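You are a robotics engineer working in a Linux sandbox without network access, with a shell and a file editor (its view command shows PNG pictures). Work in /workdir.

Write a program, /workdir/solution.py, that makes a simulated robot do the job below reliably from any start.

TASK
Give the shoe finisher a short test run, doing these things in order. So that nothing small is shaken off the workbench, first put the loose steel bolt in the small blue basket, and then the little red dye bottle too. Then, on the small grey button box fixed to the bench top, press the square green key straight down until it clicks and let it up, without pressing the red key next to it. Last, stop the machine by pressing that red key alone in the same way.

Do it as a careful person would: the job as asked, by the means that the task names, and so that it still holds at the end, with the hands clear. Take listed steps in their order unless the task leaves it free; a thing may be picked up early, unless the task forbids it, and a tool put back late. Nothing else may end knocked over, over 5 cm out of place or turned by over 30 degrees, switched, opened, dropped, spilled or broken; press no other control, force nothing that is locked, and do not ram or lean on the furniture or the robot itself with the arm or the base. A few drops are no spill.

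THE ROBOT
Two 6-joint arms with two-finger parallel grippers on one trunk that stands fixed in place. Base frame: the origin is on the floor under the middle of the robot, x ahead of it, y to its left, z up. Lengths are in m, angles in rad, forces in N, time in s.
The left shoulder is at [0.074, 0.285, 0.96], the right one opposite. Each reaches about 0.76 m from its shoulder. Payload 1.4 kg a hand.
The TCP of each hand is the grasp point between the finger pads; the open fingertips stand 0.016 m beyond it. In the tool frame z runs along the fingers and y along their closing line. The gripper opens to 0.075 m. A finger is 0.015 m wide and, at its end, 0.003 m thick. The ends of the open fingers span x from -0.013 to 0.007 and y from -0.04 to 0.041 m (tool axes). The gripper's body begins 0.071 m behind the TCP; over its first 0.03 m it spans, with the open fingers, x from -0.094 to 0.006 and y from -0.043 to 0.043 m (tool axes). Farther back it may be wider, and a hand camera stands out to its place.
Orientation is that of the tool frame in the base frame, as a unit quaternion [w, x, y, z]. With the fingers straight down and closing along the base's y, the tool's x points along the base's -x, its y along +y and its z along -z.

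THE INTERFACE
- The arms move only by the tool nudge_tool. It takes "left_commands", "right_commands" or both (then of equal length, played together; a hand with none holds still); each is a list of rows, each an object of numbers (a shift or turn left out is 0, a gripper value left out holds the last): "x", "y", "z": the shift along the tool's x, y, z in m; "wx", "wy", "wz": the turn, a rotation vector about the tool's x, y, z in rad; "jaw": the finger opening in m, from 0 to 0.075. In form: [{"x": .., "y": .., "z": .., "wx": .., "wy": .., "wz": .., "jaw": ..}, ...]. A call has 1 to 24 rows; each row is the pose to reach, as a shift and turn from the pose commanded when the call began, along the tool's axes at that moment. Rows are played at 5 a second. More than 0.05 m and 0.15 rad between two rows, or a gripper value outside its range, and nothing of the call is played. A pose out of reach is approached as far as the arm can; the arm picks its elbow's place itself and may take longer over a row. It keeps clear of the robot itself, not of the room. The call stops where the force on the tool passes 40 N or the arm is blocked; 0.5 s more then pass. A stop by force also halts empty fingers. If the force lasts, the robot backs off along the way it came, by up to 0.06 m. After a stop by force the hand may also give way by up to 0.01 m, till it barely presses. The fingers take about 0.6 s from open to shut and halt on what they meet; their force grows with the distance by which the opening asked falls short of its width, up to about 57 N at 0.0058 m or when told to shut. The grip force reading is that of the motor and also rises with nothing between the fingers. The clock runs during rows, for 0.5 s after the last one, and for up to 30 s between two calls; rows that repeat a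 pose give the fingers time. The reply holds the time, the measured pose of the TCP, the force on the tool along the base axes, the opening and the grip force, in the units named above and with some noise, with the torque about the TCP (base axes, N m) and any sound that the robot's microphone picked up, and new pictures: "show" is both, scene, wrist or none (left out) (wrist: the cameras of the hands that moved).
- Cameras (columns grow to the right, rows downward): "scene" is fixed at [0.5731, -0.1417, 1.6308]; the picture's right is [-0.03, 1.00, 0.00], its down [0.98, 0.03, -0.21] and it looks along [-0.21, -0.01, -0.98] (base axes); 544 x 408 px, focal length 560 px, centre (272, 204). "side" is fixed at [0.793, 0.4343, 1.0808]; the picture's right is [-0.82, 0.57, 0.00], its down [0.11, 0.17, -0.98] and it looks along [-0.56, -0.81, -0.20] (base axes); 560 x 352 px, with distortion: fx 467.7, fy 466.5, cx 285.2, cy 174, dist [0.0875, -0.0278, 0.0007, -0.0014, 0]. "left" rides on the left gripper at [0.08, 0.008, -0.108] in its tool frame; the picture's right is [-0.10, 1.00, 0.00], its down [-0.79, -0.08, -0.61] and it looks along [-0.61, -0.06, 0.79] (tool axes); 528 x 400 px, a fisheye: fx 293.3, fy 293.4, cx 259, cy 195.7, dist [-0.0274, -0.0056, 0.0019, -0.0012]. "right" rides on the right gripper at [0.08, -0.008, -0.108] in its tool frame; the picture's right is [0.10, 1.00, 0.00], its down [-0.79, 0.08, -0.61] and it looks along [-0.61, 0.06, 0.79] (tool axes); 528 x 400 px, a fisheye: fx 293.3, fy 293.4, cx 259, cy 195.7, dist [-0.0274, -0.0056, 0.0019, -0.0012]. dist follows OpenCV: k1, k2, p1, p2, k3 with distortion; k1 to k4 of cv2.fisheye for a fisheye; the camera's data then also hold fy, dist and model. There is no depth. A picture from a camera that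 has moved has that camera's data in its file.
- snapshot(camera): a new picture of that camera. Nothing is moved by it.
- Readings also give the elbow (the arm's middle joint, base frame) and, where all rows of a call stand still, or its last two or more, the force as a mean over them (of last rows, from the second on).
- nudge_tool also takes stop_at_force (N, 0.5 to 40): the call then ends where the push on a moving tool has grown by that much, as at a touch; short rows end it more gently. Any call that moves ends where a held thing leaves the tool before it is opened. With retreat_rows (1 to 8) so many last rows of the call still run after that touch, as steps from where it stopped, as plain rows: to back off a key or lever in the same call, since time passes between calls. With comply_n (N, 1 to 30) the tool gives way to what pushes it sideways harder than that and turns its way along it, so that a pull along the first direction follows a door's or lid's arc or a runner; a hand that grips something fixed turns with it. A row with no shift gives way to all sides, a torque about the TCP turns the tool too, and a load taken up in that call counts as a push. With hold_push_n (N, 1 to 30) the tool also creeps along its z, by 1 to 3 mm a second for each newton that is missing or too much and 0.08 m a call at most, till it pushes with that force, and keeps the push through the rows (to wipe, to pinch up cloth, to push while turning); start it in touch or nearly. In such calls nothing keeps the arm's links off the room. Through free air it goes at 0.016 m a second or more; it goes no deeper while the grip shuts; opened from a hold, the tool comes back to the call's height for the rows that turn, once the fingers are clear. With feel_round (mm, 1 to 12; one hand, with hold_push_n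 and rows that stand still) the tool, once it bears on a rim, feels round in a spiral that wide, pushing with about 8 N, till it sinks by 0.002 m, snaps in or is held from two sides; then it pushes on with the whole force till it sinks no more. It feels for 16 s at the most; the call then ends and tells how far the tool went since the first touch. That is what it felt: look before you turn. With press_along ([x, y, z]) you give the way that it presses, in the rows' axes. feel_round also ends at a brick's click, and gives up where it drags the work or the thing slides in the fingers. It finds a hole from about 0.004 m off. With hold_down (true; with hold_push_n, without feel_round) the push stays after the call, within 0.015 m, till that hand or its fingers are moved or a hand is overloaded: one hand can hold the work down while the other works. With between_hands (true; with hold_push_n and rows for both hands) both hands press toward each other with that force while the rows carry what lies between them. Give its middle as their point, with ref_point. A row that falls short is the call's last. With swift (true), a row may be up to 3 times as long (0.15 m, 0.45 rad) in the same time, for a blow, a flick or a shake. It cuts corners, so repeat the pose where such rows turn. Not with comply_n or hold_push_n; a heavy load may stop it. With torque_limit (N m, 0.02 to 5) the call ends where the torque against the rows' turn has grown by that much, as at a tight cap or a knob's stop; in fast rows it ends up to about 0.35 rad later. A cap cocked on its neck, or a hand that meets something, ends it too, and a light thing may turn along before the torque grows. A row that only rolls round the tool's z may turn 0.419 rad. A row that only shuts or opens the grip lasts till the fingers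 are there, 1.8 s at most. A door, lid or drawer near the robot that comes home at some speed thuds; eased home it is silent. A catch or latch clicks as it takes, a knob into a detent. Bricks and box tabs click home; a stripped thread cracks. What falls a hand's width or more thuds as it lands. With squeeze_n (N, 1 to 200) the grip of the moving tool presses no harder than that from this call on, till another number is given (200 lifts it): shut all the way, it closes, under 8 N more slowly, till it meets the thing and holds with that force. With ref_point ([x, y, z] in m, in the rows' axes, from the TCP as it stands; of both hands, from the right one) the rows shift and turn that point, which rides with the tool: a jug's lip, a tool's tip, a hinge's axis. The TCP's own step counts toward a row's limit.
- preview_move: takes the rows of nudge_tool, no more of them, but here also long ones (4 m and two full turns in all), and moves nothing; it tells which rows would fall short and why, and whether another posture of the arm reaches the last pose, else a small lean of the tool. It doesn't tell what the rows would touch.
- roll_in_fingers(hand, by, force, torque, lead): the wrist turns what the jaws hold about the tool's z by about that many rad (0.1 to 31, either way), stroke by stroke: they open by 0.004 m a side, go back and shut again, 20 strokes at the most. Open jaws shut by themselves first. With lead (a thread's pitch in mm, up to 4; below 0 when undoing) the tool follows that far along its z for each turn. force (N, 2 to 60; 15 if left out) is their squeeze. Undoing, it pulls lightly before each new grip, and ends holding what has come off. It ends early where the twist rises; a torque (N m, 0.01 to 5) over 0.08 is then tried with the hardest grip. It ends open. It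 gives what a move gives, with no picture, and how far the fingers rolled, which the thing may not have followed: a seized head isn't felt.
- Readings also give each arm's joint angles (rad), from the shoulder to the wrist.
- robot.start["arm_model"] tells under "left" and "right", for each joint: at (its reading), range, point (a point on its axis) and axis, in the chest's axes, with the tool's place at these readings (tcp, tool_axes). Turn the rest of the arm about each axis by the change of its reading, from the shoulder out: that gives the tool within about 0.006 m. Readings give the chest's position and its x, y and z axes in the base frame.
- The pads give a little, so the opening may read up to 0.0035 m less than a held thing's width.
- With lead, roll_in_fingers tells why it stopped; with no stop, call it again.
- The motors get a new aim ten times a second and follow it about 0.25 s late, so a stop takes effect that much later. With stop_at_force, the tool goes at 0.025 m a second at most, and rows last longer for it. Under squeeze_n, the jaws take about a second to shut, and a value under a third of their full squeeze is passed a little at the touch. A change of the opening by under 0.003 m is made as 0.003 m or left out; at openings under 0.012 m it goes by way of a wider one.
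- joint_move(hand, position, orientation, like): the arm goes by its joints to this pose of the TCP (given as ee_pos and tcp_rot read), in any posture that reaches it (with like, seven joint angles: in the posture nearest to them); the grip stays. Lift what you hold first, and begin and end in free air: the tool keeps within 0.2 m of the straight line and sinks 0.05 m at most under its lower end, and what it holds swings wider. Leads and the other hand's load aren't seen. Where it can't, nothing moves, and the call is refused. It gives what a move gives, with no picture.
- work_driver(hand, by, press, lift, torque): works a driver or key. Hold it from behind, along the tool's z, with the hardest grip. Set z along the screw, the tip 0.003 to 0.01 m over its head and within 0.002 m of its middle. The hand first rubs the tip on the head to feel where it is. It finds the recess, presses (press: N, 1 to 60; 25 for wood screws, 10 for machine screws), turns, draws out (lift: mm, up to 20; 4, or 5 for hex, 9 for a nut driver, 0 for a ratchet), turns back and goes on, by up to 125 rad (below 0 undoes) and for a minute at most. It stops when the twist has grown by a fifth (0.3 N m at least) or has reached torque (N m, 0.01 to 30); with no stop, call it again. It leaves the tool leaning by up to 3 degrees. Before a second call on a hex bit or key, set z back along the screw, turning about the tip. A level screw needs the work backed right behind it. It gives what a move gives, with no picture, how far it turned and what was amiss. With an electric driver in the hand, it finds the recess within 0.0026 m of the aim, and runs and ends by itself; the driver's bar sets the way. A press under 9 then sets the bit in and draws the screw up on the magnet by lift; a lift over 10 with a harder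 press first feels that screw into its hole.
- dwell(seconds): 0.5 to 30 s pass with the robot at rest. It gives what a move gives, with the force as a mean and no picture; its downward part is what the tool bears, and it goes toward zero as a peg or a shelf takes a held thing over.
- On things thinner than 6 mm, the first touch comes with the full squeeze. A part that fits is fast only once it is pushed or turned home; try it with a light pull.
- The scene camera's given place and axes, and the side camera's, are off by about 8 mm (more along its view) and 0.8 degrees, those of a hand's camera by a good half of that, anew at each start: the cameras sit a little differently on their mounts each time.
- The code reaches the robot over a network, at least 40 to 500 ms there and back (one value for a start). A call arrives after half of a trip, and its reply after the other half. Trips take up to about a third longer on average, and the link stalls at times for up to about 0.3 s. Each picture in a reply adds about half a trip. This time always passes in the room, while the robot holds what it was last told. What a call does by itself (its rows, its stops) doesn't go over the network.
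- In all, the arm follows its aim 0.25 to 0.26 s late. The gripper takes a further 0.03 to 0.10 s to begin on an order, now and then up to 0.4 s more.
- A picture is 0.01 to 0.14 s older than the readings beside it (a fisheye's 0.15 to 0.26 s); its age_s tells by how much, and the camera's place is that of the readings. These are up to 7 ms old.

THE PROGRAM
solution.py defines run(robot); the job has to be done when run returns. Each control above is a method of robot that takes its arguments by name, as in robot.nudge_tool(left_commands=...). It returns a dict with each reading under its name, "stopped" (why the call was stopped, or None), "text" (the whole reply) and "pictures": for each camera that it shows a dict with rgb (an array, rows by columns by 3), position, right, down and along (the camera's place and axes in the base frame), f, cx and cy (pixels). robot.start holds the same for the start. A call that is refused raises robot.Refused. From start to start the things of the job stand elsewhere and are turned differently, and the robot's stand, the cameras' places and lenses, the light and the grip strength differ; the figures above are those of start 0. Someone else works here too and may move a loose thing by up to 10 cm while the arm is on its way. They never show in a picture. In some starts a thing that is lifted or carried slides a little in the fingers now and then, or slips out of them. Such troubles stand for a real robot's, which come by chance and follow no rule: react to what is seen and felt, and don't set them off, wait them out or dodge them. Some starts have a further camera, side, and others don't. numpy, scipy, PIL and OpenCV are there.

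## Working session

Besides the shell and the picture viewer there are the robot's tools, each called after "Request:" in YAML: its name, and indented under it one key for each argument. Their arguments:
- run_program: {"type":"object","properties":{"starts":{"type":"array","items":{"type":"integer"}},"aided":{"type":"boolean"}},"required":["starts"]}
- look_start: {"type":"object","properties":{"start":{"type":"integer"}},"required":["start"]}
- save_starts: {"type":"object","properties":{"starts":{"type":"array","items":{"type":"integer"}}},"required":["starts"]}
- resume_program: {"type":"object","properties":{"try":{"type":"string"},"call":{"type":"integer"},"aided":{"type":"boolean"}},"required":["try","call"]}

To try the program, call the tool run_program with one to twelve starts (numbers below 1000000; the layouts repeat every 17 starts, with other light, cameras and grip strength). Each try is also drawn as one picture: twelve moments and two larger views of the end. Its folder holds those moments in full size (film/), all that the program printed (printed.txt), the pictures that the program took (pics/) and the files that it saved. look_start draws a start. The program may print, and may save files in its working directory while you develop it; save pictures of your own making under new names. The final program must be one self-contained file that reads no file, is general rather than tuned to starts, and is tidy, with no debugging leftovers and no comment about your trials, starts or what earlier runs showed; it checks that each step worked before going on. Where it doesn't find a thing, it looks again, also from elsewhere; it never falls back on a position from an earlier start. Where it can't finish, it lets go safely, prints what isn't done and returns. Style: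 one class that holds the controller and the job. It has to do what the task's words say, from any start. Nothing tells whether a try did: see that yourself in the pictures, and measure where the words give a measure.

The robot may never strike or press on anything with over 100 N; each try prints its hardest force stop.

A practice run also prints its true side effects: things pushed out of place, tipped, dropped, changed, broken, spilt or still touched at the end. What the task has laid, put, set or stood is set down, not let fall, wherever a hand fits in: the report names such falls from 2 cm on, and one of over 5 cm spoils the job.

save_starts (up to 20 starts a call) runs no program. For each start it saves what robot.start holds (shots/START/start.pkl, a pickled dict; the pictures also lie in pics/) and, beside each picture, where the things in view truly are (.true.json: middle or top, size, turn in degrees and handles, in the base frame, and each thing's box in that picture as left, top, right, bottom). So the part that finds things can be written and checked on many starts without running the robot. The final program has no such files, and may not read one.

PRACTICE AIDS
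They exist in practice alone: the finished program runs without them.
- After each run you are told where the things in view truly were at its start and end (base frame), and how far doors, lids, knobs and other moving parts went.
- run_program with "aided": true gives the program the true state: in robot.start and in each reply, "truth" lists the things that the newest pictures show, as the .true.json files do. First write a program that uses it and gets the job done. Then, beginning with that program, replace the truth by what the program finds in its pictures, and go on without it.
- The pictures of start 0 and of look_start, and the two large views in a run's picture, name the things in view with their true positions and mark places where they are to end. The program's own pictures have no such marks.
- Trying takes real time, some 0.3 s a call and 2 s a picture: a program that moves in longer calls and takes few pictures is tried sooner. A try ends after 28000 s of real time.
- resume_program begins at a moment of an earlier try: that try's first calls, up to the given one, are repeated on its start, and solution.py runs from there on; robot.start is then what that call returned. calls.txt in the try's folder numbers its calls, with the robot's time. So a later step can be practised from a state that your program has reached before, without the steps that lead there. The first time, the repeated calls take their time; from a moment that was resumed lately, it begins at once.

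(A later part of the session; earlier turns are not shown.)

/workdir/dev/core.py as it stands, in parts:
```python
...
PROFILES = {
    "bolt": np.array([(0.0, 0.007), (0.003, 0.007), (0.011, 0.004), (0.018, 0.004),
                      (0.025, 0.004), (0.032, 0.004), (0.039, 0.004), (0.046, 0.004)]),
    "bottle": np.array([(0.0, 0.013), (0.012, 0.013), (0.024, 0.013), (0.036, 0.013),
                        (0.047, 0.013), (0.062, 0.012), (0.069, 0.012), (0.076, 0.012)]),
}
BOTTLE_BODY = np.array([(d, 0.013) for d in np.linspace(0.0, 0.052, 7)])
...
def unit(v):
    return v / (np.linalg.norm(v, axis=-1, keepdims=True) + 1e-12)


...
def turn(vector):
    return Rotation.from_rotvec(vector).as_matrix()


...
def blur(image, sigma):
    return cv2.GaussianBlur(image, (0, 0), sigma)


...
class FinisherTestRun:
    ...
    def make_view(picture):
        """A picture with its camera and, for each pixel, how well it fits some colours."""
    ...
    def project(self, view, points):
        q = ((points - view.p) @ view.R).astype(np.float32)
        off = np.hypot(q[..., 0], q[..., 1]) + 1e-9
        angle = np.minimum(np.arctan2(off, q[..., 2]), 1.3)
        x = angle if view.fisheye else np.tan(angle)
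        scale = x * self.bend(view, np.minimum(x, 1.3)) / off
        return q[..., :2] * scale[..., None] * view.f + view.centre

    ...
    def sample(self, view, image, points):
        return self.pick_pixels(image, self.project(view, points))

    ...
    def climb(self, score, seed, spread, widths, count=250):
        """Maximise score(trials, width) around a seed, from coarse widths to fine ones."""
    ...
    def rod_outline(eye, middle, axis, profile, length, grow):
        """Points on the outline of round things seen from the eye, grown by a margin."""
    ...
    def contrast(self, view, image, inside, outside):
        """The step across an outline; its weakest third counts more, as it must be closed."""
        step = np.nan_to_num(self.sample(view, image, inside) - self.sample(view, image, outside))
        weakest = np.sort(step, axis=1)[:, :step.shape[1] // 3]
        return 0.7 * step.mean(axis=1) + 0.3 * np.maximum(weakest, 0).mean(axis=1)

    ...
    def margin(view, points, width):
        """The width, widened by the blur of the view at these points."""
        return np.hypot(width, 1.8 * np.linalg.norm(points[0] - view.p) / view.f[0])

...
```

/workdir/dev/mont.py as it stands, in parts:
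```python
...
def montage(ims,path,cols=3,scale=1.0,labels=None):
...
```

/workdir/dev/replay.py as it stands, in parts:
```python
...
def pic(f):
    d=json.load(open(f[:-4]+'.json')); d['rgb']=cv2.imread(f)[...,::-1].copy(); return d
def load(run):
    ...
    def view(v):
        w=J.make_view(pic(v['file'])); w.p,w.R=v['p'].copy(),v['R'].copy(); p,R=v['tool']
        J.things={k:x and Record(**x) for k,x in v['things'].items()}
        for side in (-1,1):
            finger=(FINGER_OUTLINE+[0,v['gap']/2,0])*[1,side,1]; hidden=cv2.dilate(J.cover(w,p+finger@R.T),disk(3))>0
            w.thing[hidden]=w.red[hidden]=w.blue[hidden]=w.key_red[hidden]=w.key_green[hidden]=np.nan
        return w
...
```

```bash
cd /workdir && python dev/summ.py 014; grep -n "" runs/014_start9/log.txt | sed -n '/PICK bottle/,/PRESS_KEY green/p' | cut -d: -f2- | cut -c1-170
```

```text
014_start14 |18 PICK bolt l0.0 gap6.9 |46 PLACE left l2.2 |72 PICK bottle l0.3 gap25.3 |95 PLACE left l0.2 |122 PRESS_KEY green l1.6 !70 click |144 PRESS_KEY red r1.3 !80 click |169 WITHDRAW |173.0 cpu 15
014_start15 |16 PICK bolt r1.2 gap6.5 |34 PLACE right r1.4 <place the basket has moved> |44 PLACE right r1.2 |76 PICK bottle l0.7 gap24.5 |96 PLACE left l0.5 |120 PRESS_KEY green r0.7 #75FAIL #77FAIL !78 click |139 PRESS_KEY red r0.6 !90 click |157 WITHDRAW |160.6 cpu 17
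014_start16 |19 PICK bolt l0.0 gap6.7 |49 PLACE left l4.8 |79 PICK bottle l0.5 gap25.2 |105 PLACE left l1.3 |134 PRESS_KEY green r0.5 !69 click |156 PRESS_KEY red r0.4 !78 click |174 WITHDRAW |178.1 cpu 14
014_start4 |15 PICK bolt l0.9 gap6.6 |37 PLACE left l2.0 |62 PICK bottle l0.5 gap24.6 !46 stopped in row 6 (left hand <pick the bottle has left the fingers> |81 SEARCH bottle |84 PICK bottle l0.5 gap24.9 |100 PLACE left l3.8 |129 PRESS_KEY green r0.6 !84 click |146 PRESS_KEY red r0.5 !92 click |160 WITHDRAW |163.8 cpu 16
014_start51 |20 PICK bolt r0.3 gap6.6 |43 PLACE right r1.2 |70 PICK bottle r0.3 gap25.2 |103 PLACE right r0.1 |134 PRESS_KEY green r0.5 !73 click |158 PRESS_KEY red r0.5 !81 click |175 WITHDRAW |179.2 cpu 14
014_start61 |15 PICK bolt l0.0 gap6.8 |38 PLACE left l1.8 |71 PICK bottle l0.1 gap25.4 |90 PLACE left l0.6 |118 PRESS_KEY green r0.5 !77 click |141 PRESS_KEY red r0.3 !86 click |157 WITHDRAW |160.8 cpu 15
014_start62 no-bolt |17 SEARCH bolt no-bolt no-bolt no-bolt |36 PICK bolt l3.3 no-bolt <pick the bolt is not where it was> |44 SEARCH bolt no-bolt no-bolt no-bolt no-bolt no-bolt no-bolt no-bolt no-bolt |88 PICK bolt l0.0 gap6.7 |106 PLACE left l1.8 |133 PICK bottle l0.1 gap24.6 |152 PLACE left l1.6 |178 PRESS_KEY green r0.3 !102 click |197 PRESS_KEY red r0.2 !111 click |213 WITHDRAW |216.0 cpu 22
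014_start9 |18 PICK bolt l0.9 hid hid gap6.8 |43 PLACE left l1.5 |74 PICK bottle l0.3 gap24.7 |98 PLACE left l2.3 <place the hand has touched too early> |115 PLACE left l3.1 <place the hand has touched too early> |136 PLACE left l6.1 <place the bottle does not get down into the basket> |160 PLACE left l5.4 <place the hand has touched too early> |181 PLACE left l5.1 <place the basket has moved> |186 PLACE left l6.5 |211 PRESS_KEY green r1.1 !118 click |233 PRESS_KEY red r0.7 !131 click |256 WITHDRAW |259.6 cpu 26
  74.3 PICK bottle
  74.3 APPROACH bottle left cost 0.3 [-75.   23.5   0. ] [0. 0. 0.] 0.054
  78.6   #37 move l [514.8 220.  165. ] err [0.1 1.9 1.2] 0.2d Fz -1.2 gap 53.8
  78.6   #38 look l cc 0.73  d [-0.6  3.2  0.6] tip 149.1
  78.6   find bottle 1 0.85 [519.4 200.8] -7 up off 1.6
  81.7   #39 move l [518.  205.9 102.5] err [-0.6 -1.   2.3] 0.6d Fz 1.6 gap 53.8
  81.7   #40 look l cc 0.69  d [-0.3 -0.1 -0.5] tip 86.6
  81.7   find bottle 1 0.76 [519.8 201.8] 5 up off 1.1
  84.0   #41 move l [518.4 206.9 102.5] err [-2.1 -0.3 -4.2] 0.5d Fz -1.3 gap 53.8
  84.0   #42 look l cc 0.69  d [-0.6 -1.6 -0.2] tip 80.5
  84.0   find bottle 1 0.78 [519.8 200.5] -14 up off 1.2
  86.3   #43 move l [518.4 205.6 102.5] err [ 1.7 -0.8  2.2] 0.3d Fz 0.0 gap 53.8
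  86.3   #44 look l cc 0.69  d [-0.2 -0.5  0. ] tip 87.1
  86.3   find bottle 1 0.78 [519.8 201.2] -33 up off 0.7
  89.5   #45 move l [518.5 206.3  57.5] err [ 0.7  0.7 -0.3] 0.0d Fz 2.0 gap 53.8
  89.5   #46 look l cc 0.64  d [ 0.2 -0.2  0.2] tip 39.8
  93.3   #47 jaw 0.0 gap 0.0247 16.4
  95.9   #48 move l [519.4 206.7 135. ] err [-1.4  1.  -5.6] 0.7d Fz -3.1 gap 23.0
  97.5   #49 move l [517.7 212.8 165. ] err [-0.8  0.4  2. ] 0.3d Fz -2.9 gap 23.0
  97.5 PLACE left
  97.5 APPROACH basket left cost 2.3 [-35.7  24.9   0.4] [-22.    4.9  13.8] None
 102.3   #50 move l [528.2   7.1 165. ] err [ 2.1 -1.6  3.2] 0.6d Fz -3.5 gap 23.0
 102.3   #51 look l cc 0.83  d [ 0.9 -0.7  0.6] tip 151.3
 102.3   find basket 1 0.35 [516.9  15.4] 157  off 2.2
 104.8   #52 move l [530.5   5.8 144.2] err [ 0.3 -0.3  2.1] 0.4d Fz -0.6 gap 23.0
 104.8   #53 look l cc 0.80  d [-0.2 -0.4 -0.6] tip 128.0
 104.8   find basket 1 0.41 [516.3  15.5] 157  off 0.5
 108.2   #54 move l [529.9   5.9  83.2] err [0.7 0.5 4.4] 0.5d Fz 3.1 gap 23.0
 108.2   #55 look l cc 0.84  d [-0.7 -1.5  0.2] tip 70.1
 110.7   #56 move l [529.9   5.9  61.2] err [ 14.5 -10.   25. ] 4.9d push 0 F [2.6, -1.3, 8.8] dq [ 1.7 34.3 12.3 38.8 -2.3 -0.1] gap 23.0
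 110.7 EXC place the hand has touched too early
 113.3   #57 move l [544.4  -4.1 135. ] err [-1.6  0.3 -9.6] 0.8d Fz -1.9 gap 23.0
 114.9   #58 move l [537.9   0.6 165. ] err [-1.   0.4 -2.7] 0.4d Fz -2.4 gap 23.0
 114.9 PLACE left
 114.9 APPROACH basket left cost 3.1 [-8.4 25.2 -0.5] [-21.6  -4.9 -12.7] None
 118.8   #59 move l [527.6  13.3 165. ] err [ 0.8 -1.5  2. ] 0.6d Fz 0.2 gap 23.0
 118.8   #60 look l cc 0.77  d [ 1.4  1.2 -0.5] tip 148.8
 118.8   find basket 1 0.37 [517.7  14.4] 158  off 1.7
 121.1   #61 move l [533.6  11.7 144.1] err [-0.6 -0.4  5.9] 0.3d Fz -0.8 gap 23.0
 121.1   #62 look l cc 0.77  d [ 0.8 -0.7  0.7] tip 133.1
 121.1   find basket 1 0.37 [516.4  14.7] 158  off 1.3
 123.4   #63 move l [532.3  12.1 144.1] err [-0.9  0.8 -4.6] 0.6d Fz 0.2 gap 23.0
 123.4   #64 look l cc 0.77  d [-1.   0.3 -1.2] tip 120.8
 123.4   find basket 1 0.40 [517.2  14.3] 158  off 0.9
 125.7   #65 move l [533.1  11.7 144.1] err [0.8 0.1 4.6] 0.7d Fz -1.6 gap 23.0
 125.7   #66 look l cc 0.76  d [-0.2  0.2  0.8] tip 132.0
 125.7   find basket 1 0.38 [516.9  15. ] 158  off 0.7
 129.2   #67 move l [532.8  12.5  83.1] err [ 1.5 -0.3  3.9] 0.3d Fz 1.9 gap 23.0
 129.2   #68 look l cc 0.80  d [-0.1 -0.3  0.4] tip 69.8
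 131.7   #69 move l [532.8  12.5  61.1] err [17.6 -6.  21.3] 5.0d push 0 F [2.7, -2.1, 6.3] dq [-0.2 26.7 12.1 46.2 21.5 -5.5] gap 23.0
 131.7 EXC place the hand has touched too early
 134.3   #70 move l [550.4   6.5 135. ] err [-1.3 -0.7 -8.2] 0.8d Fz -2.1 gap 22.9
 135.9   #71 move l [542.4   7.8 165. ] err [1.4 0.3 3.4] 0.6d Fz 1.4 gap 22.9
 135.9 PLACE left
 135.9 APPROACH basket left cost 6.1 [-62.7  25.3   2. ] [-21.    2.7   5.7] None
 141.0   #72 move l [529.6  13.8 165. ] err [-1.7  1.4  1.5] 0.4d Fz -1.2 gap 22.9
 141.0   #73 look l cc 0.81  d [-1.1 -0.5 -0.4] tip 147.9
 141.0   find basket 1 0.37 [516.5  14.2] 158  off 0.9
 143.4   #74 move l [531.5   8.8 144.1] err [-0.9 -1.   0.7] 0.4d Fz -0.6 gap 22.9
 143.4   #75 look l cc 0.84  d [-0.3  0.3 -0.4] tip 126.3
 143.4   find basket 1 0.39 [517.5  15.6] 157  off 1.7
 145.7   #76 move l [532.5  10.2 144.1] err [-0.7 -0.1 -0.9] 0.5d Fz -1.7 gap 22.9
 145.7   #77 look l cc 0.84  d [ 0.  -0.   0.3] tip 125.6
 145.7   find basket 1 0.39 [518.   16.5] 157  off 1.1
 148.9   #78 move l [533.   11.1  83.1] err [ 5.1 -2.1  5.7] 1.0d Fz 2.3 gap 22.9
 148.9   #79 look l cc 0.79  d [-0.2 -0.3  0. ] tip 70.8
 151.5   #80 move l [533.   11.1  61.1] err [ 9.  -8.8 16.9] 3.4d push 0 F [1.2, -1.0, 5.6] dq [  1.2  19.9  15.   21.7 -16.8   0.2] gap 23.0
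 153.3   #81 move l [533.   11.1  56.1] err [ 11.1 -10.4  18.7] 4.2d push 0 F [0.6, -1.0, 5.1] dq [  0.9  25.8   6.7  38.5 -20.    0.5] gap 22.9
 154.9   #82 move l [533.   11.1  51.1] err [ 12.  -10.8  21.3] 4.6d push 0 F [0.5, -1.3, 5.2] dq [  0.6  31.7   4.   41.5 -20.7   0.2] gap 22.9
 154.9   #83 look l cc 0.69  d [-0.2 -1.2  1.3] tip 55.4
 154.9 EXC place the bottle does not get down into the basket
 158.3   #84 move l [544.9  -0.9 135. ] err [-2.8  4.2 -8.7] 1.4d Fz -2.7 gap 22.9
 159.9   #85 move l [540.7   5.8 165. ] err [-0.   0.9 -3.7] 0.4d Fz -3.0 gap 22.9
 159.9 PLACE left
 159.9 APPROACH basket left cost 5.4 [15.6 25.  -1.8] [-21.9  -2.7 -27.3] None
 166.1   #86 move l [528.8   8.7 165. ] err [ 0.4 -1.4  0.3] 0.7d Fz -0.7 gap 22.9
 166.1   #87 look l cc 0.76  d [ 3.   1.8 -1.7] tip 145.3
 166.1   find basket 1 0.28 [516.1  27.1] 161  off 10.7
 168.6   #88 move l [531.8  21.1 144.1] err [ 0.8 -0.4  4.7] 0.9d Fz 0.4 gap 22.9
 168.6   #89 look l cc 0.77  d [-1.4 -2.1  1.1] tip 131.8
 168.6   find basket 1 0.29 [515.8  26.7] 160  off 0.5
 171.0   #90 move l [531.5  20.5 144.1] err [-0.6 -0.9  3.2] 0.5d Fz 0.9 gap 22.9
 171.0   #91 look l cc 0.77  d [ 0.1  0.4 -0.1] tip 129.3
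 171.0   find basket 1 0.32 [514.5  26.9] 162  off 1.3
 174.4   #92 move l [530.3  21.2  83.1] err [ 6.3 -1.1 10.7] 1.5d Fz 5.4 gap 22.9
 174.4   #93 look l cc 0.81  d [0.2 0.1 0.6] tip 76.2
 177.1   #94 move l [530.3  21.2  61.1] err [10.7 -3.9 30.8] 3.6d push 0 F [-2.0, 1.1, 10.4] dq [ 2.  43.9 26.1 -8.9 19.  -2.7] gap 22.9
 177.1 EXC place the hand has touched too early
 179.5   #95 move l [541.   17.3 135. ] err [ -4.5   2.2 -17.7] 2.1d Fz -2.4 gap 22.9
 181.3   #96 move l [533.6  15.6 165. ] err [ 1.   2.2 -2. ] 0.5d Fz -1.3 gap 22.9
 181.3 PLACE left
 181.3 APPROACH basket left cost 5.1 [-33.   24.6   0. ] [-19.    5.    2.8] None
 186.2   #97 move l [522.2  21.8 165. ] err [-1.7 -0.1 -1.4] 0.3d Fz -1.1 gap 22.9
 186.2   #98 look l cc 0.78  d [-0.5  0.8 -0.7] tip 144.9
 186.2   find basket 1 0.34 [512.    7.2] 157  off 19.9
 186.2 EXC place the basket has moved
 186.2 PLACE left
 186.2 APPROACH basket left cost 6.5 [-37.7  25.3  -0.1] [-22.2   5.3 -16.9] None
 190.1   #99 move l [521.9   0.4 165. ] err [ 0.9 -0.4  2. ] 0.3d Fz -0.3 gap 22.9
 190.1   #100 look l cc 0.82  d [ 0.5  2.  -0.3] tip 149.3
 190.1   find basket 1 0.34 [512.9   7.4] 156  off 0.9
 192.4   #101 move l [526.2  -2.7 144.1] err [-0.7  0.6  0.8] 0.2d Fz 0.8 gap 22.9
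 192.4   #102 look l cc 0.82  d [ 0.   0.2 -0.2] tip 127.2
 192.4   find basket 1 0.37 [513.4   7. ] 156  off 0.6
 195.7   #103 move l [526.7  -3.1  83.1] err [-1.3  0.2 -2.7] 0.4d Fz 0.9 gap 22.9
 195.7   #104 look l cc 0.84  d [-0.2  0.1  0.1] tip 62.9
 198.1   #105 move l [526.7  -3.1  61.1] err [ 0.2 -0.3 -2.9] 0.2d push 0 F [2.0, -0.8, 1.8] dq [ 0.3 -5.3 -1.3  6.3 -0.7 -3. ] gap 22.9
 199.7   #106 move l [526.7  -3.1  56.1] err [ 0.5 -0.1  1.7] 0.2d push 0 F [0.9, -0.4, 1.8] dq [-0.3 -0.5  8.1 -8.  -0.9 -3.5] gap 22.9
 199.7   #107 look l cc 0.81  d [-0.4 -0.7  0.1] tip 40.5
 201.9   #108 jaw 0.033 gap 0.0329 0.1
 204.7   #109 move l [526.7  -3.1  91.1] err [ 1.2  0.6 -2.5] 0.1d Fz -2.7 gap 32.9
 206.7   #110 move l [515.1   8.1 165. ] err [-1.  -1.3  0.4] 0.2d Fz -2.2 gap 32.9
 206.7   #111 look l cc 0.82  d [-0.8 -1.6 -0.4] tip 147.4
 211.3   #112 move l [250.2 420.  277.9] err [ 0.6  0.4 -0.7] 0.6d Fz -2.4 gap 32.9
 211.3   find basket 2 0.97 [513.6   5.1] 157  off 1.8
 211.3   find bottle 2 0.93 [511.5  14.8] 324  off 31.6
 211.3 PRESS_KEY green
```

```bash
cd /workdir && cat dev/show.py; cat dev/theld.py; python dev/theld.py 014
```

```text
"""show.py RUN scale cols n[:name] ... : logged views with fits"""
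import sys; sys.path.insert(0,'/workdir/dev')
from replay import *; from mont import montage
J,V,view,S=load(sys.argv[1]); ims=[];lab=[]
def dots(im,w,P,c):
    for u in J.project(w,P.reshape(-1,3)): cv2.circle(im,tuple(np.rint(u*4).astype(int)),4,c,-1,cv2.LINE_AA,2)
for a in sys.argv[4:]:
    n,*nm=a.split(':')
    if n[0]=='s': w=S[int(n[1:])]; view(V[4])
    else: v=[v for v in V if v['n']==int(n)][0]; w=view(v)
    im=w.rgb.astype(np.uint8); l=n
    for name in nm:
        if name in('F',):
            continue
        ar=J.things[name].p if J.things.get(name) else None
        f=J.find(name,[w],ar)
        if not f: l+=f' {name} none'; continue
        l+=f' {name} {f.score:.2f}'; print(n,name,f.score,1e3*f.p,np.degrees(f.yaw),f.upright)
        if f.score and f.name!='basket': pr=PROFILES[f.name]; dots(im,w,J.rod_outline(w.p,f.p[None],f.axis[None],pr,pr[-1,0],0),(0,255,0))
        elif f.score:
            c=np.array([(1,1),(1,-1),(-1,-1),(-1,1)]); e=f.p+np.linspace(c,np.roll(c,1,0),8).reshape(-1,2)*BASKET_HALF@heading(f.yaw+np.array([0,np.pi/2])); dots(im,w,e,(255,0,0)); dots(im,w,e+BASKET_HEIGHT*UP,(0,255,0))
    ims.append(im); lab.append(l)
    if 'F' in nm: ims.append((255*np.nan_to_num(np.dstack([w.red,getattr(w,'bolt',w.thing)*.7,w.blue]),nan=.4)).astype(np.uint8)); lab.append('')
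montage(ims,'/workdir/view/m.png',int(sys.argv[3]),float(sys.argv[2]),lab)
"""true in-hand pose over time, by map-frame-free differences"""
import sys,pickle,glob; import numpy as np
np.set_printoptions(linewidth=200,suppress=True,precision=0)
NM={'bolt':'bolt','bottle':'small dye bottle'}
for a in sys.argv[1:]:
  for d in sorted(glob.glob(f'/workdir/runs/{a}*')):
    V=pickle.load(open(d+'/views.pkl','rb')); o=d.split('/')[-1]; last=None
    for v in V:
        if not v['held']: last=None; continue
        n=v['held']['name']; t=v['truth'][NM[n]]; P,Q=v['tool']; b=v['things']['basket']
        if b is None: continue
        off=b['p']-(np.array(v['truth']['small basket']['centre'])*[1,1,0]+[0,0,.74])
        e=(np.array(t['centre'])+off-P)@Q-v['held']['p']
        if last!=n: o+=f' |{n}'
        last=n; o+=f" {v['n']}{1e3*e[[0,2]]}t{t.get('tilt')}".replace('. ',' ').replace('.]',']')
    print(o)
014_start14 |bolt 24[ 1 -1]t5 26[-3 -1]t5 28[-2 -0]t6 30[-2  0]t6 |bottle 52[0 1]t4 54[-0  1]t2 56[0 2]t1 59[1 1]t1
014_start15 |bolt 21[-42  -8]t102 24[6 0]t79 26[4 0]t86 28[ 3 -0]t87 30[2 0]t86 32[3 0]t87 |bottle 54[-1  3]t1 56[0 2]t1 58[-3  4]t0 60[-4  5]t0 62[-5  5]t0 65[-2  7]t0
014_start16 |bolt 23[0 1]t24 25[0 2]t22 27[-1  2]t22 29[-1  2]t22 |bottle 51[3 0]t1 53[ 3 -0]t1 55[2 0]t1 58[ 2 -0]t1
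014_start4 |bolt 21[ 1 -1]t11 23[ 3 -2]t12 25[ 2 -1]t13 27[ 2 -1]t13 29[ 2 -1]t13 |bottle 60[ 3 -1]t3 62[ 5 -2]t2 64[7 3]t2 66[ 2 -0]t2 68[5 3]t2 70[ 4 -0]t2 73[ 4 -0]t1
014_start51 |bolt 20[ 1 -0]t14 22[1 0]t14 24[ 1 -0]t14 26[ 3 -1]t15 |bottle 52[ 2 -0]t5 54[3 0]t1 56[2 0]t1 59[ 1 -1]t0
014_start61 |bolt 22[ 1 -1]t41 24[ 2 -1]t39 26[ 0 -1]t39 28[-1 -0]t38 30[-0 -1]t38 32[-1 -0]t39 |bottle 52[-1  1]t2 54[0 1]t1 56[-1  1]t1 58[-0  2]t2 61[-1  1]t1
014_start62 |bolt 54[3 1]t8 56[2 1]t8 58[1 1]t8 60[2 1]t8 62[1 0]t8 |bottle 82[-1  2]t2 84[-1  3]t2 86[-1  3]t2 88[-1  2]t2 91[-1  2]t3
014_start9 |bolt 21[-2  2]t14 23[1 0]t14 25[-3  1]t13 27[-3  1]t14 29[-3  1]t13 |bottle 51[12 26]t3 53[14 25]t1 55[14 24]t1 60[20 19]t11 62[20 20]t12 64[21 20]t13 66[20 20]t12 68[21 19]t12 73[28 13]t32 75[28 13]t30 77[28 12]t29 79[27 13]t29 83[31  3]t43 87[33  2]t46 89[32  2]t48 91[31  2]t48 93[23 -2]t60 98[43 -9]t63 100[35 -6]t60 102[35 -6]t61 104[34 -6]t61 107[34 -7]t62
```

```bash
cd /workdir && python dev/show.py 014_start9 0.75 3 46 51 55 60 73 107 && sed -n '/PICK bottle/,/PLACE left/p' runs/014_start4/log.txt | cut -c1-200 | head -40; grep '!!' runs/014_start4/log.txt
```

```text
  62.0 PICK bottle
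  62.0 APPROACH bottle left cost 0.5 [45.  27.5  0. ] [0. 0. 0.] 0.054
  65.9   #37 move l [499.8 141.  165. ] err [ 1.3 -0.8  5.4] 0.8d Fz -0.7 gap 53.9
  65.9   #38 look l cc 0.72  d [-3.  -5.3  6.1] tip 158.6
  65.9   find bottle 1 0.86 [514.5 155.4] 19 up off 0.7
  68.4   #39 move l [510.3 151.2 102.4] err [ 0.2 -0.7  0.6] 0.3d Fz 0.4 gap 53.9
  68.4   #40 look l cc 0.70  d [-0.9 -3.  -0. ] tip 85.5
  68.4   find bottle 1 0.82 [516.7 156.6] 0 up off 2.5
  70.3   #41 move l [512.4 152.4 102.4] err [ 0.6 -0.4 -0.2] 0.2d Fz -0.3 gap 53.9
  70.3   #42 look l cc 0.69  d [ 0.  -0.2  0.2] tip 84.9
  70.3   find bottle 1 0.79 [516.2 156.1] -10 up off 0.6
  72.7   #43 move l [512.  151.9  57.4] err [-1.4 -0.6 -0.3] 0.3d Fz 1.6 gap 53.9
  72.7   #44 look l cc 0.69  d [0.6 1.3 0. ] tip 39.7
  76.5   #45 jaw 0.0 gap 0.0246 14.7
  79.2    !! 46 nudge_tool stopped in row 6 (left hand): the held thing left the tool; the commanded pose is now the measured one None
  79.2 EXC pick the bottle has left the fingers
  80.8   #47 move l [506.7 144.9 165. ] err [ 0.2  0.8 -2.8] 0.4d Fz -2.0 gap 0.0
  80.8 SEARCH bottle
  84.0   #48 move l [250.  420.  254.3] err [0.6 0.1 4.7] 1.1d Fz -0.8 gap 0.0
  84.0   find basket 1 1.00 [ 411.3 -148.9] 148  off 1.9
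  84.0   find bottle 1 0.77 [510.  158.7] -9 up 
  84.0 PICK bottle
  84.0 APPROACH bottle left cost 0.5 [-30.   27.5   0. ] [0. 0. 0.] 0.054
  87.8   #50 move l [491.6 169.4 165. ] err [-1.   2.7 -2.7] 0.5d Fz -1.9 gap 53.9
  87.8   #51 look l cc 0.76  d [-1.3 -0.4 -1.6] tip 141.6
  87.8   find bottle 1 0.60 [514.  154.5] -19 up off 5.8
  90.5   #52 move l [508.8 157.5 102.4] err [ 0.2 -1.3  0.8] 0.8d Fz 2.3 gap 53.9
  90.5   #53 look l cc 0.77  d [ 0.1  0.2 -0.7] tip 84.9
  90.5   find bottle 1 0.83 [510.8 155.6] 1 up off 3.3
  92.9   #54 move l [505.7 158.5  57.4] err [ 0.  -0.5 -0. ] 0.5d Fz 2.7 gap 53.9
  92.9   #55 look l cc 0.76  d [0.2 0.4 0.5] tip 40.3
  96.4   #56 jaw 0.0 gap 0.0249 14.5
  98.8   #57 move l [506.2 158.7 135. ] err [-1.3 -0.3 -4. ] 0.5d Fz -3.0 gap 24.9
 100.1   #58 move l [499.7 162.4 165. ] err [-0.4 -0.2 -1. ] 0.3d Fz -3.1 gap 24.9
 100.1 PLACE left
  79.2    !! 46 nudge_tool stopped in row 6 (left hand): the held thing left the tool; the commanded pose is now the measured one None
 140.2    !! 84 nudge_tool None click
 154.6    !! 92 nudge_tool None click
```

View /workdir/view/m.png

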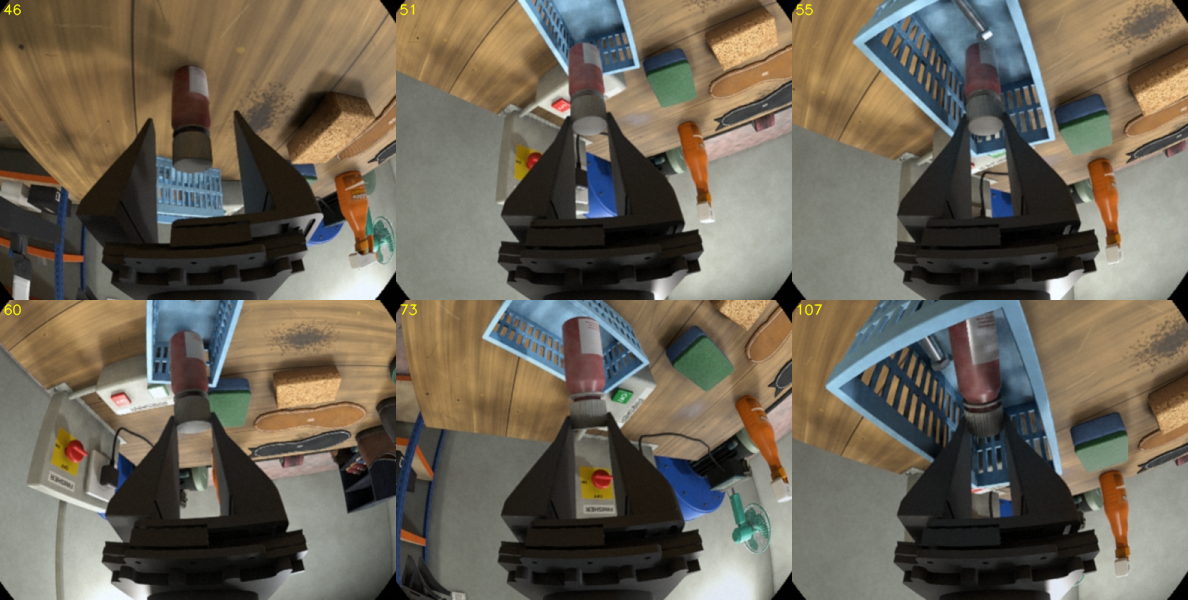

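```bash
cd /workdir && cat > dev/tgrip.py <<'E'
"""in-hand fit on logged views: tgrip.py name PREFIX..."""
import sys; sys.path.insert(0,'/workdir/dev')
from replay import *
np.set_printoptions(precision=0)
NM={'bolt':'bolt','bottle':'small dye bottle'}
Y=np.array([0,1.,0])
def fit_grip(self,view,held,p,R):
    profile=PROFILES[held.name]; length=profile[-1,0]
    colours=np.log(blur(view.rgb,1.0)+8)
    across=np.cross(Y,held.axis)
    def poses(trials):
        rot=turn(trials[:,2:]*Y)
        middle=held.p+trials[:,:1]*held.axis+trials[:,1:2]*across
        return np.einsum('nij,nj->ni',rot,middle), rot@held.axis
    def fit(trials,width):
        m,a=poses(trials); m,a=p+m@R.T,a@R.T
        w=self.margin(view,m,width)
        def outl(shape): return [self.rod_outline(view.p,m,a,shape,length,g) for g in (-min(w,profile[-1,1]-.001),w)]
        i,o=outl(profile)
        step=np.nan_to_num(np.linalg.norm(self.sample(view,colours,i)-self.sample(view,colours,o),axis=-1))
        edge=np.tanh(step/0.6).mean(axis=1)
        if held.name=='bolt': return edge
        return 0.5*edge+0.5*self.contrast(view,view.red,*outl(BOTTLE_BODY))
    sig=np.array([0.06,0.015,0.8])
    def score(trials,width): return fit(trials,width)*np.exp(-0.5*np.square(trials/sig).sum(axis=1))
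    grid=np.array(list(product(np.arange(-39,40,3)/1000,(-.004,0,.004),np.arange(-.6,.61,.1))))
    best=self.climb(score,grid[np.argmax(score(grid,0.003))],(0.003,0.003,0.08),np.array([3,2,1.5,1,1,1])/1000,count=150)
    return best,fit(best[None],0.001)[0],fit(np.zeros((1,3)),0.001)[0],poses(best[None])
if __name__=='__main__':
  for a in sys.argv[2:]:
    for d in sorted(glob.glob(f'/workdir/runs/{a}*')):
        run=d.split('/')[-1]
        try: J,V,view,S=load(run)
        except Exception as e: print(run,e); continue
        o=run
        for v in V:
            if not v['held'] or v['held']['name']!=sys.argv[1]: continue
            h=Record(**v['held']); P,Q=v['tool']; w=J.make_view(pic(v['file'])); w.p,w.R=v['p'],v['R']
            b,f,f0,_=fit_grip(J,w,h,P,Q)
            o+=f" [{b[0]*1e3:.0f} {b[1]*1e3:.0f} {np.degrees(b[2]):.0f}d {f*100:.0f}/{f0*100:.0f}]"
        print(o,flush=True)
E
python dev/tgrip.py bottle 014 013 011
```

```text
014_start14 [-18 -4 -16d 52/48] [-16 -4 -16d 56/46] [14 3 -9d 51/37] [13 2 6d 36/25]
014_start15 [-7 -1 -11d 63/50] [-7 -1 -11d 63/51] [-7 -1 -11d 63/53] [-7 -1 -11d 62/52] [18 4 -1d 46/37] [21 -0 -0d 32/28]
014_start16 [-10 1 -6d 69/59] [-13 -2 -9d 70/62] [33 4 -4d 44/35] [-0 -1 -4d 39/35]
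014_start4 [-12 0 -8d 72/66] [-12 -2 -10d 67/66] [-12 -1 -9d 65/65] [-9 -1 -9d 70/66] [-14 -2 -10d 71/63] [-19 -1 -13d 63/54] [-18 -1 -12d 52/42]
014_start51 [-11 -1 -8d 66/64] [-15 -3 -12d 63/61] [24 4 -2d 52/41] [6 2 11d 35/30]
014_start61 [-18 -2 -13d 68/62] [-6 0 -5d 65/56] [-10 -0 -8d 70/58] [28 3 -1d 49/39] [4 0 2d 39/35]
014_start62 [-10 -1 -7d 56/52] [-11 -1 -9d 56/49] [-8 1 -6d 56/49] [-7 -0 -24d 52/35] [11 2 2d 34/24]
014_start9 [-23 -2 3d 50/40] [-12 -1 9d 53/44] [-1 -0 -0d 40/40] [3 0 9d 46/36] [4 -1 12d 48/37] [7 -2 13d 49/35] [2 -1 10d 48/38] [-16 -0 -6d 42/30] [-1 -1 11d 43/35] [-26 -3 23d 57/36] [-2 -2 9d 42/36] [-5 1 -5d 42/34] [15 -0 4d 38/29] [-6 1 5d 41/26] [-7 1 4d 44/31] [-5 -1 4d 45/33] [-1 0 3d 41/37] [-13 -0 -6d 43/36] [-1 -1 3d 38/33] [-1 -0 3d 43/38] [2 -0 6d 42/38] [-0 0 3d 38/35]
013_start22 [-5 1 -6d 61/55] [-5 1 -7d 61/50] [-5 -0 -7d 60/49] [22 2 -1d 50/38] [15 4 -9d 32/24]
011_start14
011_start22
011_start29 [-7 -1 -18d 52/45] [-3 -2 -18d 55/40] [3 -0 -17d 53/39] [16 5 11d 32/30]
011_start31 [-10 -1 -7d 74/65] [-22 -2 -14d 68/58] [30 0 3d 52/36] [1 1 -5d 40/30]
011_start46 [-14 -1 -19d 51/46] [-9 -1 -18d 50/44] [-8 -0 -5d 43/40] [2 1 -16d 44/34]
011_start48 [-10 0 -10d 62/53] [-17 -0 -14d 56/52] [-18 0 -12d 57/49] [-14 0 -19d 50/38] [11 1 2d 31/26]
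011_start51 [-18 -3 -11d 57/57] [-18 -2 -12d 51/53] [-19 -2 -12d 51/53] [-19 -2 -12d 53/53] [-3 1 -8d 44/37] [-0 -0 -4d 33/29]
011_start56 [-16 -1 -10d 71/63] [-17 -1 -11d 70/60] [-11 1 -5d 41/37] [5 1 6d 34/32]
```

```bash
cd /workdir && cat > dev/showgrip.py <<'E'
import sys; sys.path.insert(0,'/workdir/dev')
from replay import *; from mont import montage
import tgrip
ims=[];lab=[]
for a in sys.argv[2:]:
    run,*ks=a.split(':'); J,V,view,S=load(run); H=[v for v in V if v['held'] and v['held']['name']==sys.argv[1]]
    for k in ks:
        v=H[int(k)]; h=Record(**v['held']); P,Q=v['tool']; w=J.make_view(pic(v['file'])); w.p,w.R=v['p'],v['R']
        pr=PROFILES[h.name]; b,f,f0,(m,ax)=tgrip.fit_grip(J,w,h,P,Q)
        crop=lambda x:cv2.resize(x[0:240,180:340],None,fx=1.5,fy=1.5,interpolation=cv2.INTER_CUBIC)
        im=crop(w.rgb.astype(np.uint8))
        for (mm,aa),c in (((h.p[None],h.axis[None]),(0,255,0)),((m,ax),(255,255,0))):
            for u in J.project(w,J.rod_outline(w.p,P+mm@Q.T,aa@Q.T,pr,pr[-1,0],0)[0]): cv2.circle(im,tuple(np.rint(((u+.5-[180,0])*1.5-.5)*4).astype(int)),5,c,-1,cv2.LINE_AA,2)
        ims.append(im); lab.append(run[4:]+':'+k)
        if hasattr(tgrip,'masks'): ims.append(crop((255*np.clip(tgrip.masks(J,w),0,1)).astype(np.uint8))); lab.append('')
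montage(ims,'/workdir/view/m.png',6,1.0,lab)
E
cat >> dev/tgrip.py <<'E'
def masks(J,w): return np.dstack([w.red,w.key_red,w.blue])
E
python dev/showgrip.py bottle 014_start14:0:2:3 014_start9:0:2 011_start46:0
```

```text
(no output)
```

View /workdir/view/m.png

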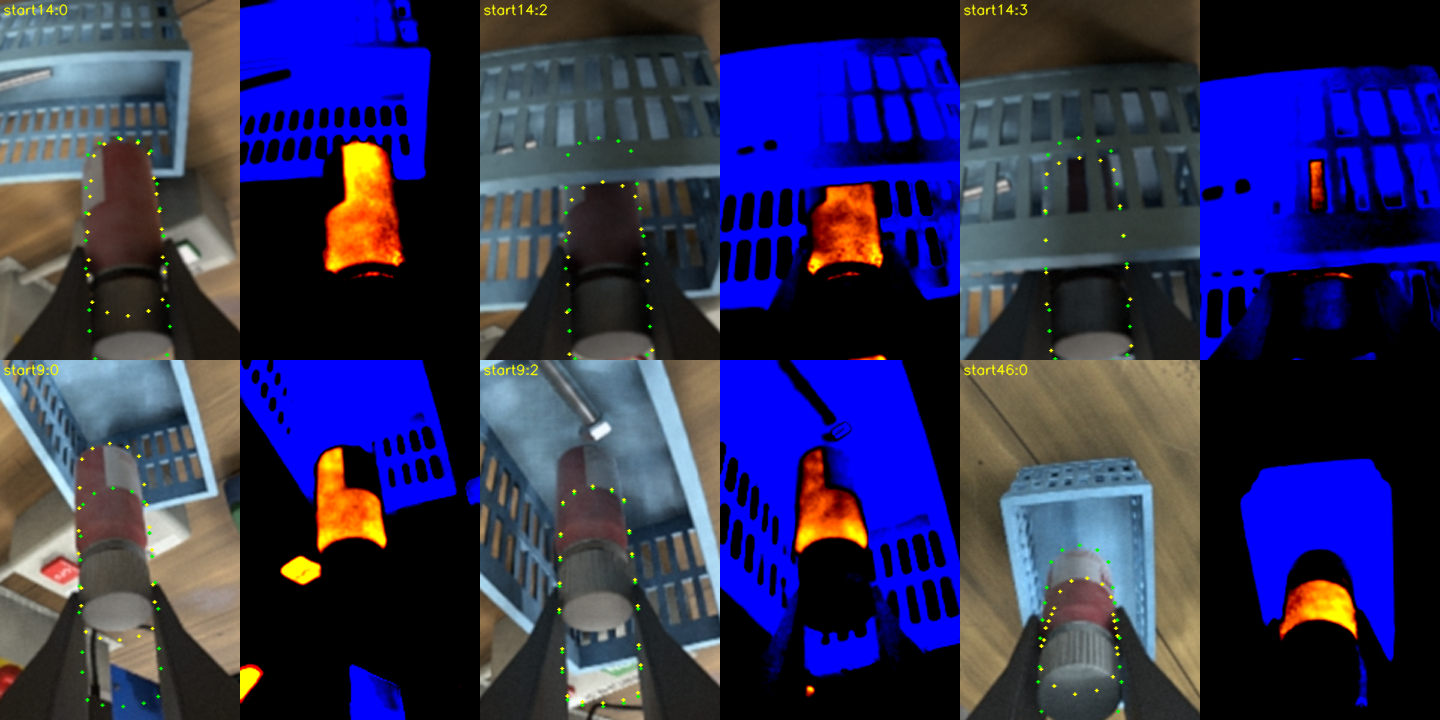

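```bash
cd /workdir && cat > dev/tgrip.py <<'E'
"""in-hand fit on logged views: tgrip.py name PREFIX..."""
import sys; sys.path.insert(0,'/workdir/dev')
from replay import *
np.set_printoptions(precision=0)
Y=np.array([0,1.,0]); SH=0.052
def fit_grip(self,view,held,p,R):
    length,radius=0.076,0.013
    arc=np.linspace(-0.9,0.9,7)[:,None]
    solid=np.maximum(view.thing,view.red)
    def poses(trials):
        rot=turn(trials[:,1:2]*Y)
        return np.einsum('nij,nj->ni',rot,held.p-trials[:,:1]*held.up), rot@held.axis
    def parts(trials,width):
        m,a=poses(trials); m,a=p+m@R.T,a@R.T
        side=unit(np.cross(a,m-view.p)); front=np.cross(a,side)
        ring=m[:,None]+(SH-length/2)*a[:,None]+radius*(np.sin(arc)*side[:,None]+np.cos(arc)*front[:,None])
        band=np.mean([self.sample(view,view.red,ring-d*a[:,None]) for d in (width,0.005,0.009)],axis=0)
        cap=np.mean([self.sample(view,view.red,ring+d*a[:,None]) for d in (width,0.009,0.015)],axis=0)
        i,o=(self.rod_outline(view.p,m,a,BOTTLE_BODY,length,g)[:,:-5] for g in (-width,width))
        st=np.nan_to_num(self.sample(view,solid,i)-self.sample(view,solid,o))
        return np.nan_to_num(band-cap).mean(axis=1),st[:,-5:].mean(axis=1),st[:,:-5].mean(axis=1)
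    def score(trials,width):
        a,b,c=parts(trials,width)
        return a+0.4*b+0.3*c-0.3*np.square(trials[:,1])
    grid=np.array(list(product(np.arange(-10,46,2)/1000,np.arange(-.9,.91,.06))))
    best=self.climb(score,grid[np.argmax(score(grid,0.003))],(0.002,0.06),np.array([3,2,1.5,1.5])/1000,count=150)
    return best,np.ravel(parts(best[None],0.0015)),0,poses(best[None])
def masks(J,w): return np.dstack([w.red,w.thing*.7,w.blue])
if __name__=='__main__':
  for a in sys.argv[2:]:
    for d in sorted(glob.glob(f'/workdir/runs/{a}*')):
        run=d.split('/')[-1]
        try: J,V,view,S=load(run)
        except Exception as e: print(run,e); continue
        o=run
        for v in V:
            if not v['held'] or v['held']['name']!=sys.argv[1] or v['tool'][0][2]-v['bench']<0.12: continue
            h=Record(**v['held']); P,Q=v['tool']; w=J.make_view(pic(v['file'])); w.p,w.R=v['p'],v['R']
            b,f,f0,_=fit_grip(J,w,h,P,Q)
            o+=f" [{b[0]*1e3:.0f} {np.degrees(b[1]):.0f}d {f[0]*100:.0f} {f[1]*100:.0f} {f[2]*100:.0f}]"
        print(o,flush=True)
E
python dev/tgrip.py bottle 014 013 011 007 008
```

```text
014_start14 [-2 2d 94 74 9] [-1 -0d 96 86 49]
014_start15 [-2 3d 82 72 38] [-2 3d 86 42 46] [-2 1d 83 82 44] [-2 -1d 87 99 44]
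014_start16 [-0 3d 97 82 40] [-1 1d 99 66 50]
014_start4 [-1 3d 99 99 27] [-2 4d 99 82 45] [-1 -1d 98 79 32] [-2 0d 99 88 46] [-0 5d 100 97 46]
014_start51 [-1 3d 94 95 51] [-2 1d 94 69 39]
014_start61 [-3 5d 99 43 53] [-3 4d 100 38 49] [-3 3d 100 82 60]
014_start62 [-5 2d 99 84 50] [-4 3d 99 87 42] [-4 5d 98 43 59]
014_start9 [24 4d 98 80 20] [24 3d 98 77 52] [22 15d 99 85 24] [22 15d 98 84 49] [22 15d 98 81 61] [22 15d 98 84 60] [21 31d 89 96 82] [21 31d 90 98 83] [21 29d 86 89 72] [19 48d 87 70 57] [19 45d 85 73 51] [19 45d 83 83 32] [17 54d 84 96 38] [17 52d 84 95 52] [17 55d 87 85 54]
013_start22 [-2 1d 93 100 52] [-3 3d 91 85 52] [-2 -1d 87 71 51]
011_start14
011_start22
011_start29 [-6 -1d 95 98 62] [-6 -0d 95 96 42]
011_start31 [-1 3d 97 90 36] [-2 4d 97 62 50]
011_start46 [-5 -1d 96 99 50] [-4 1d 94 96 54]
011_start48 [-2 2d 98 70 15] [-1 4d 96 24 47] [-1 -1d 96 97 31]
011_start51 [-2 1d 88 99 41] [-2 3d 82 75 43] [-2 1d 86 78 37] [-3 6d 83 62 40]
011_start56 [-2 3d 100 82 89] [-1 2d 100 82 90]
007_start4 [-1 4d 100 73 45] [-1 6d 99 84 68] [-1 5d 100 77 37]
007_start5 [0 0d 99 99 76] [-0 4d 99 91 72]
007_start6 [-1 6d 97 54 -3] [-1 6d 95 77 24]
007_start7 [-1 5d 100 59 41] [-1 3d 100 89 46] [-1 1d 100 86 43] [-2 2d 100 76 31]
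007_start8 [-1 6d 99 96 45] [-1 5d 95 93 49] [-1 5d 95 100 51]
007_start9 [-0 5d 99 66 27] [-0 5d 100 71 45] [-0 5d 100 93 31] [-0 4d 100 100 43]
008_start10 [-0 5d 97 89 61] [-0 2d 97 100 74] [-1 3d 97 97 59]
008_start11 [-2 4d 99 96 40] [-3 4d 99 77 49]
008_start12 [-4 2d 92 90 35] [-5 -1d 91 96 41]
008_start13 [-1 3d 95 65 44] [-1 1d 96 88 49] [-1 2d 96 89 42]
008_start14 [1 1d 95 33 15] [1 -4d 96 65 50] [1 -1d 93 69 36] [1 2d 97 19 65] [1 -0d 93 79 31]
008_start15 [-3 3d 99 99 7] [-3 2d 99 92 36] [-3 0d 98 100 29]
008_start16 [-0 4d 88 92 17] [0 5d 98 99 40]
```

```bash
cd /workdir && sed -n '1,/gap 0.006/p' runs/014_start62/log.txt | grep -v ' move ' | cut -c1-120 | head -60; python dev/show.py 014_start62 0.9 3 s0 5 8
```

```text
   0.0 SURVEY
   9.6 mount [-4.8 -2.9  2.5] bench 0.740
   9.6   #5 look l cc 0.83  d [-16.    1.3  -3.5] tip 189.8
  16.8 mount [ 0.3  2.1 -0.2] bench 0.740
  16.8   #8 look r cc 0.73  d [-19.6  -8.7  -0.5] tip 192.5
  16.8   find basket 3 0.94 [ 310.1 -123.1] 151  
  16.8   find bolt 3 NONE
  16.8   find bottle 3 0.88 [455.3 182.3] 0 up 
  16.8 SEARCH bolt
  21.1   find basket 1 0.99 [ 308.7 -123.5] 151  off 1.5
  21.1   find bolt 1 NONE
  24.1   #12 look r cc 0.74  d [-0.6  0.3  1.8] tip 194.4
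  24.1   find bolt 2 NONE
  28.3   #14 look r cc 0.84  d [ 1.   0.4 -1.7] tip 192.3
  28.3   find bolt 2 NONE
  35.5   #17 look r cc 0.80  d [-2.7  1.5  0.7] tip 192.8
  35.5   find bolt 2 0.62 [588.9 -26.3] 77  
  35.5 PICK bolt
  35.5 APPROACH bolt left cost 3.3 [-103.    31.5   22.9] [0. 0. 0.] 0.03
  44.2   #20 look l cc 0.89  d [-0.1 -4.9 -3.5] tip 142.3
  44.2   find bolt 1 NONE
  44.2 EXC pick the bolt is not where it was
  44.2 SEARCH bolt
  49.1   find basket 1 0.99 [ 308.7 -123.6] 151  off 0.1
  49.1   find bolt 1 NONE
  52.1   #24 look r cc 0.75  d [ 1.4 -1.8  0.5] tip 194.5
  52.1   find bolt 2 NONE
  56.2   #26 look r cc 0.85  d [ 1.   0.9 -0.8] tip 193.3
  56.2   find bolt 2 NONE
  63.4   #29 look r cc 0.80  d [-2.5  0.5  0.1] tip 192.0
  63.4   find bolt 2 NONE
  70.2   #32 look l cc 0.86  d [0.1 4.3 4.7] tip 196.3
  70.2   find bolt 2 NONE
  73.1   #34 look l cc 0.77  d [-1.1 -4.3 -1.7] tip 190.7
  73.1   find bolt 2 NONE
  79.6   #37 look r cc 0.79  d [-0.3 -1.2  1.5] tip 192.5
  79.6   find bolt 2 NONE
  82.5   #39 look r cc 0.81  d [ 0.2  0.2 -2.8] tip 190.6
  82.5   find bolt 2 NONE
  88.5   #42 look l cc 0.76  d [1.2 1.4 3.1] tip 197.8
  88.5   find bolt 2 0.93 [334.7 263.4] -3  
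  88.5 PICK bolt
  88.5 APPROACH bolt left cost 0.0 [-3.4 -0.6  0. ] [0. 0. 0.] 0.03
  92.2   #44 look l cc 0.79  d [ 0.6 -2.6  0.2] tip 149.9
  92.2   find bolt 1 0.95 [334.  263.5] -4  off 0.7
  95.4   #46 look l cc 0.70  d [ 0.4 -0.1 -0.5] tip 21.6
  95.4   find bolt 1 0.75 [334.8 263.1] -4  off 0.9
  99.1   #49 look l cc 0.63  d [0.  0.  0.5] tip -2.0
 101.8   #50 jaw 0.0 gap 0.0067 42.0
```

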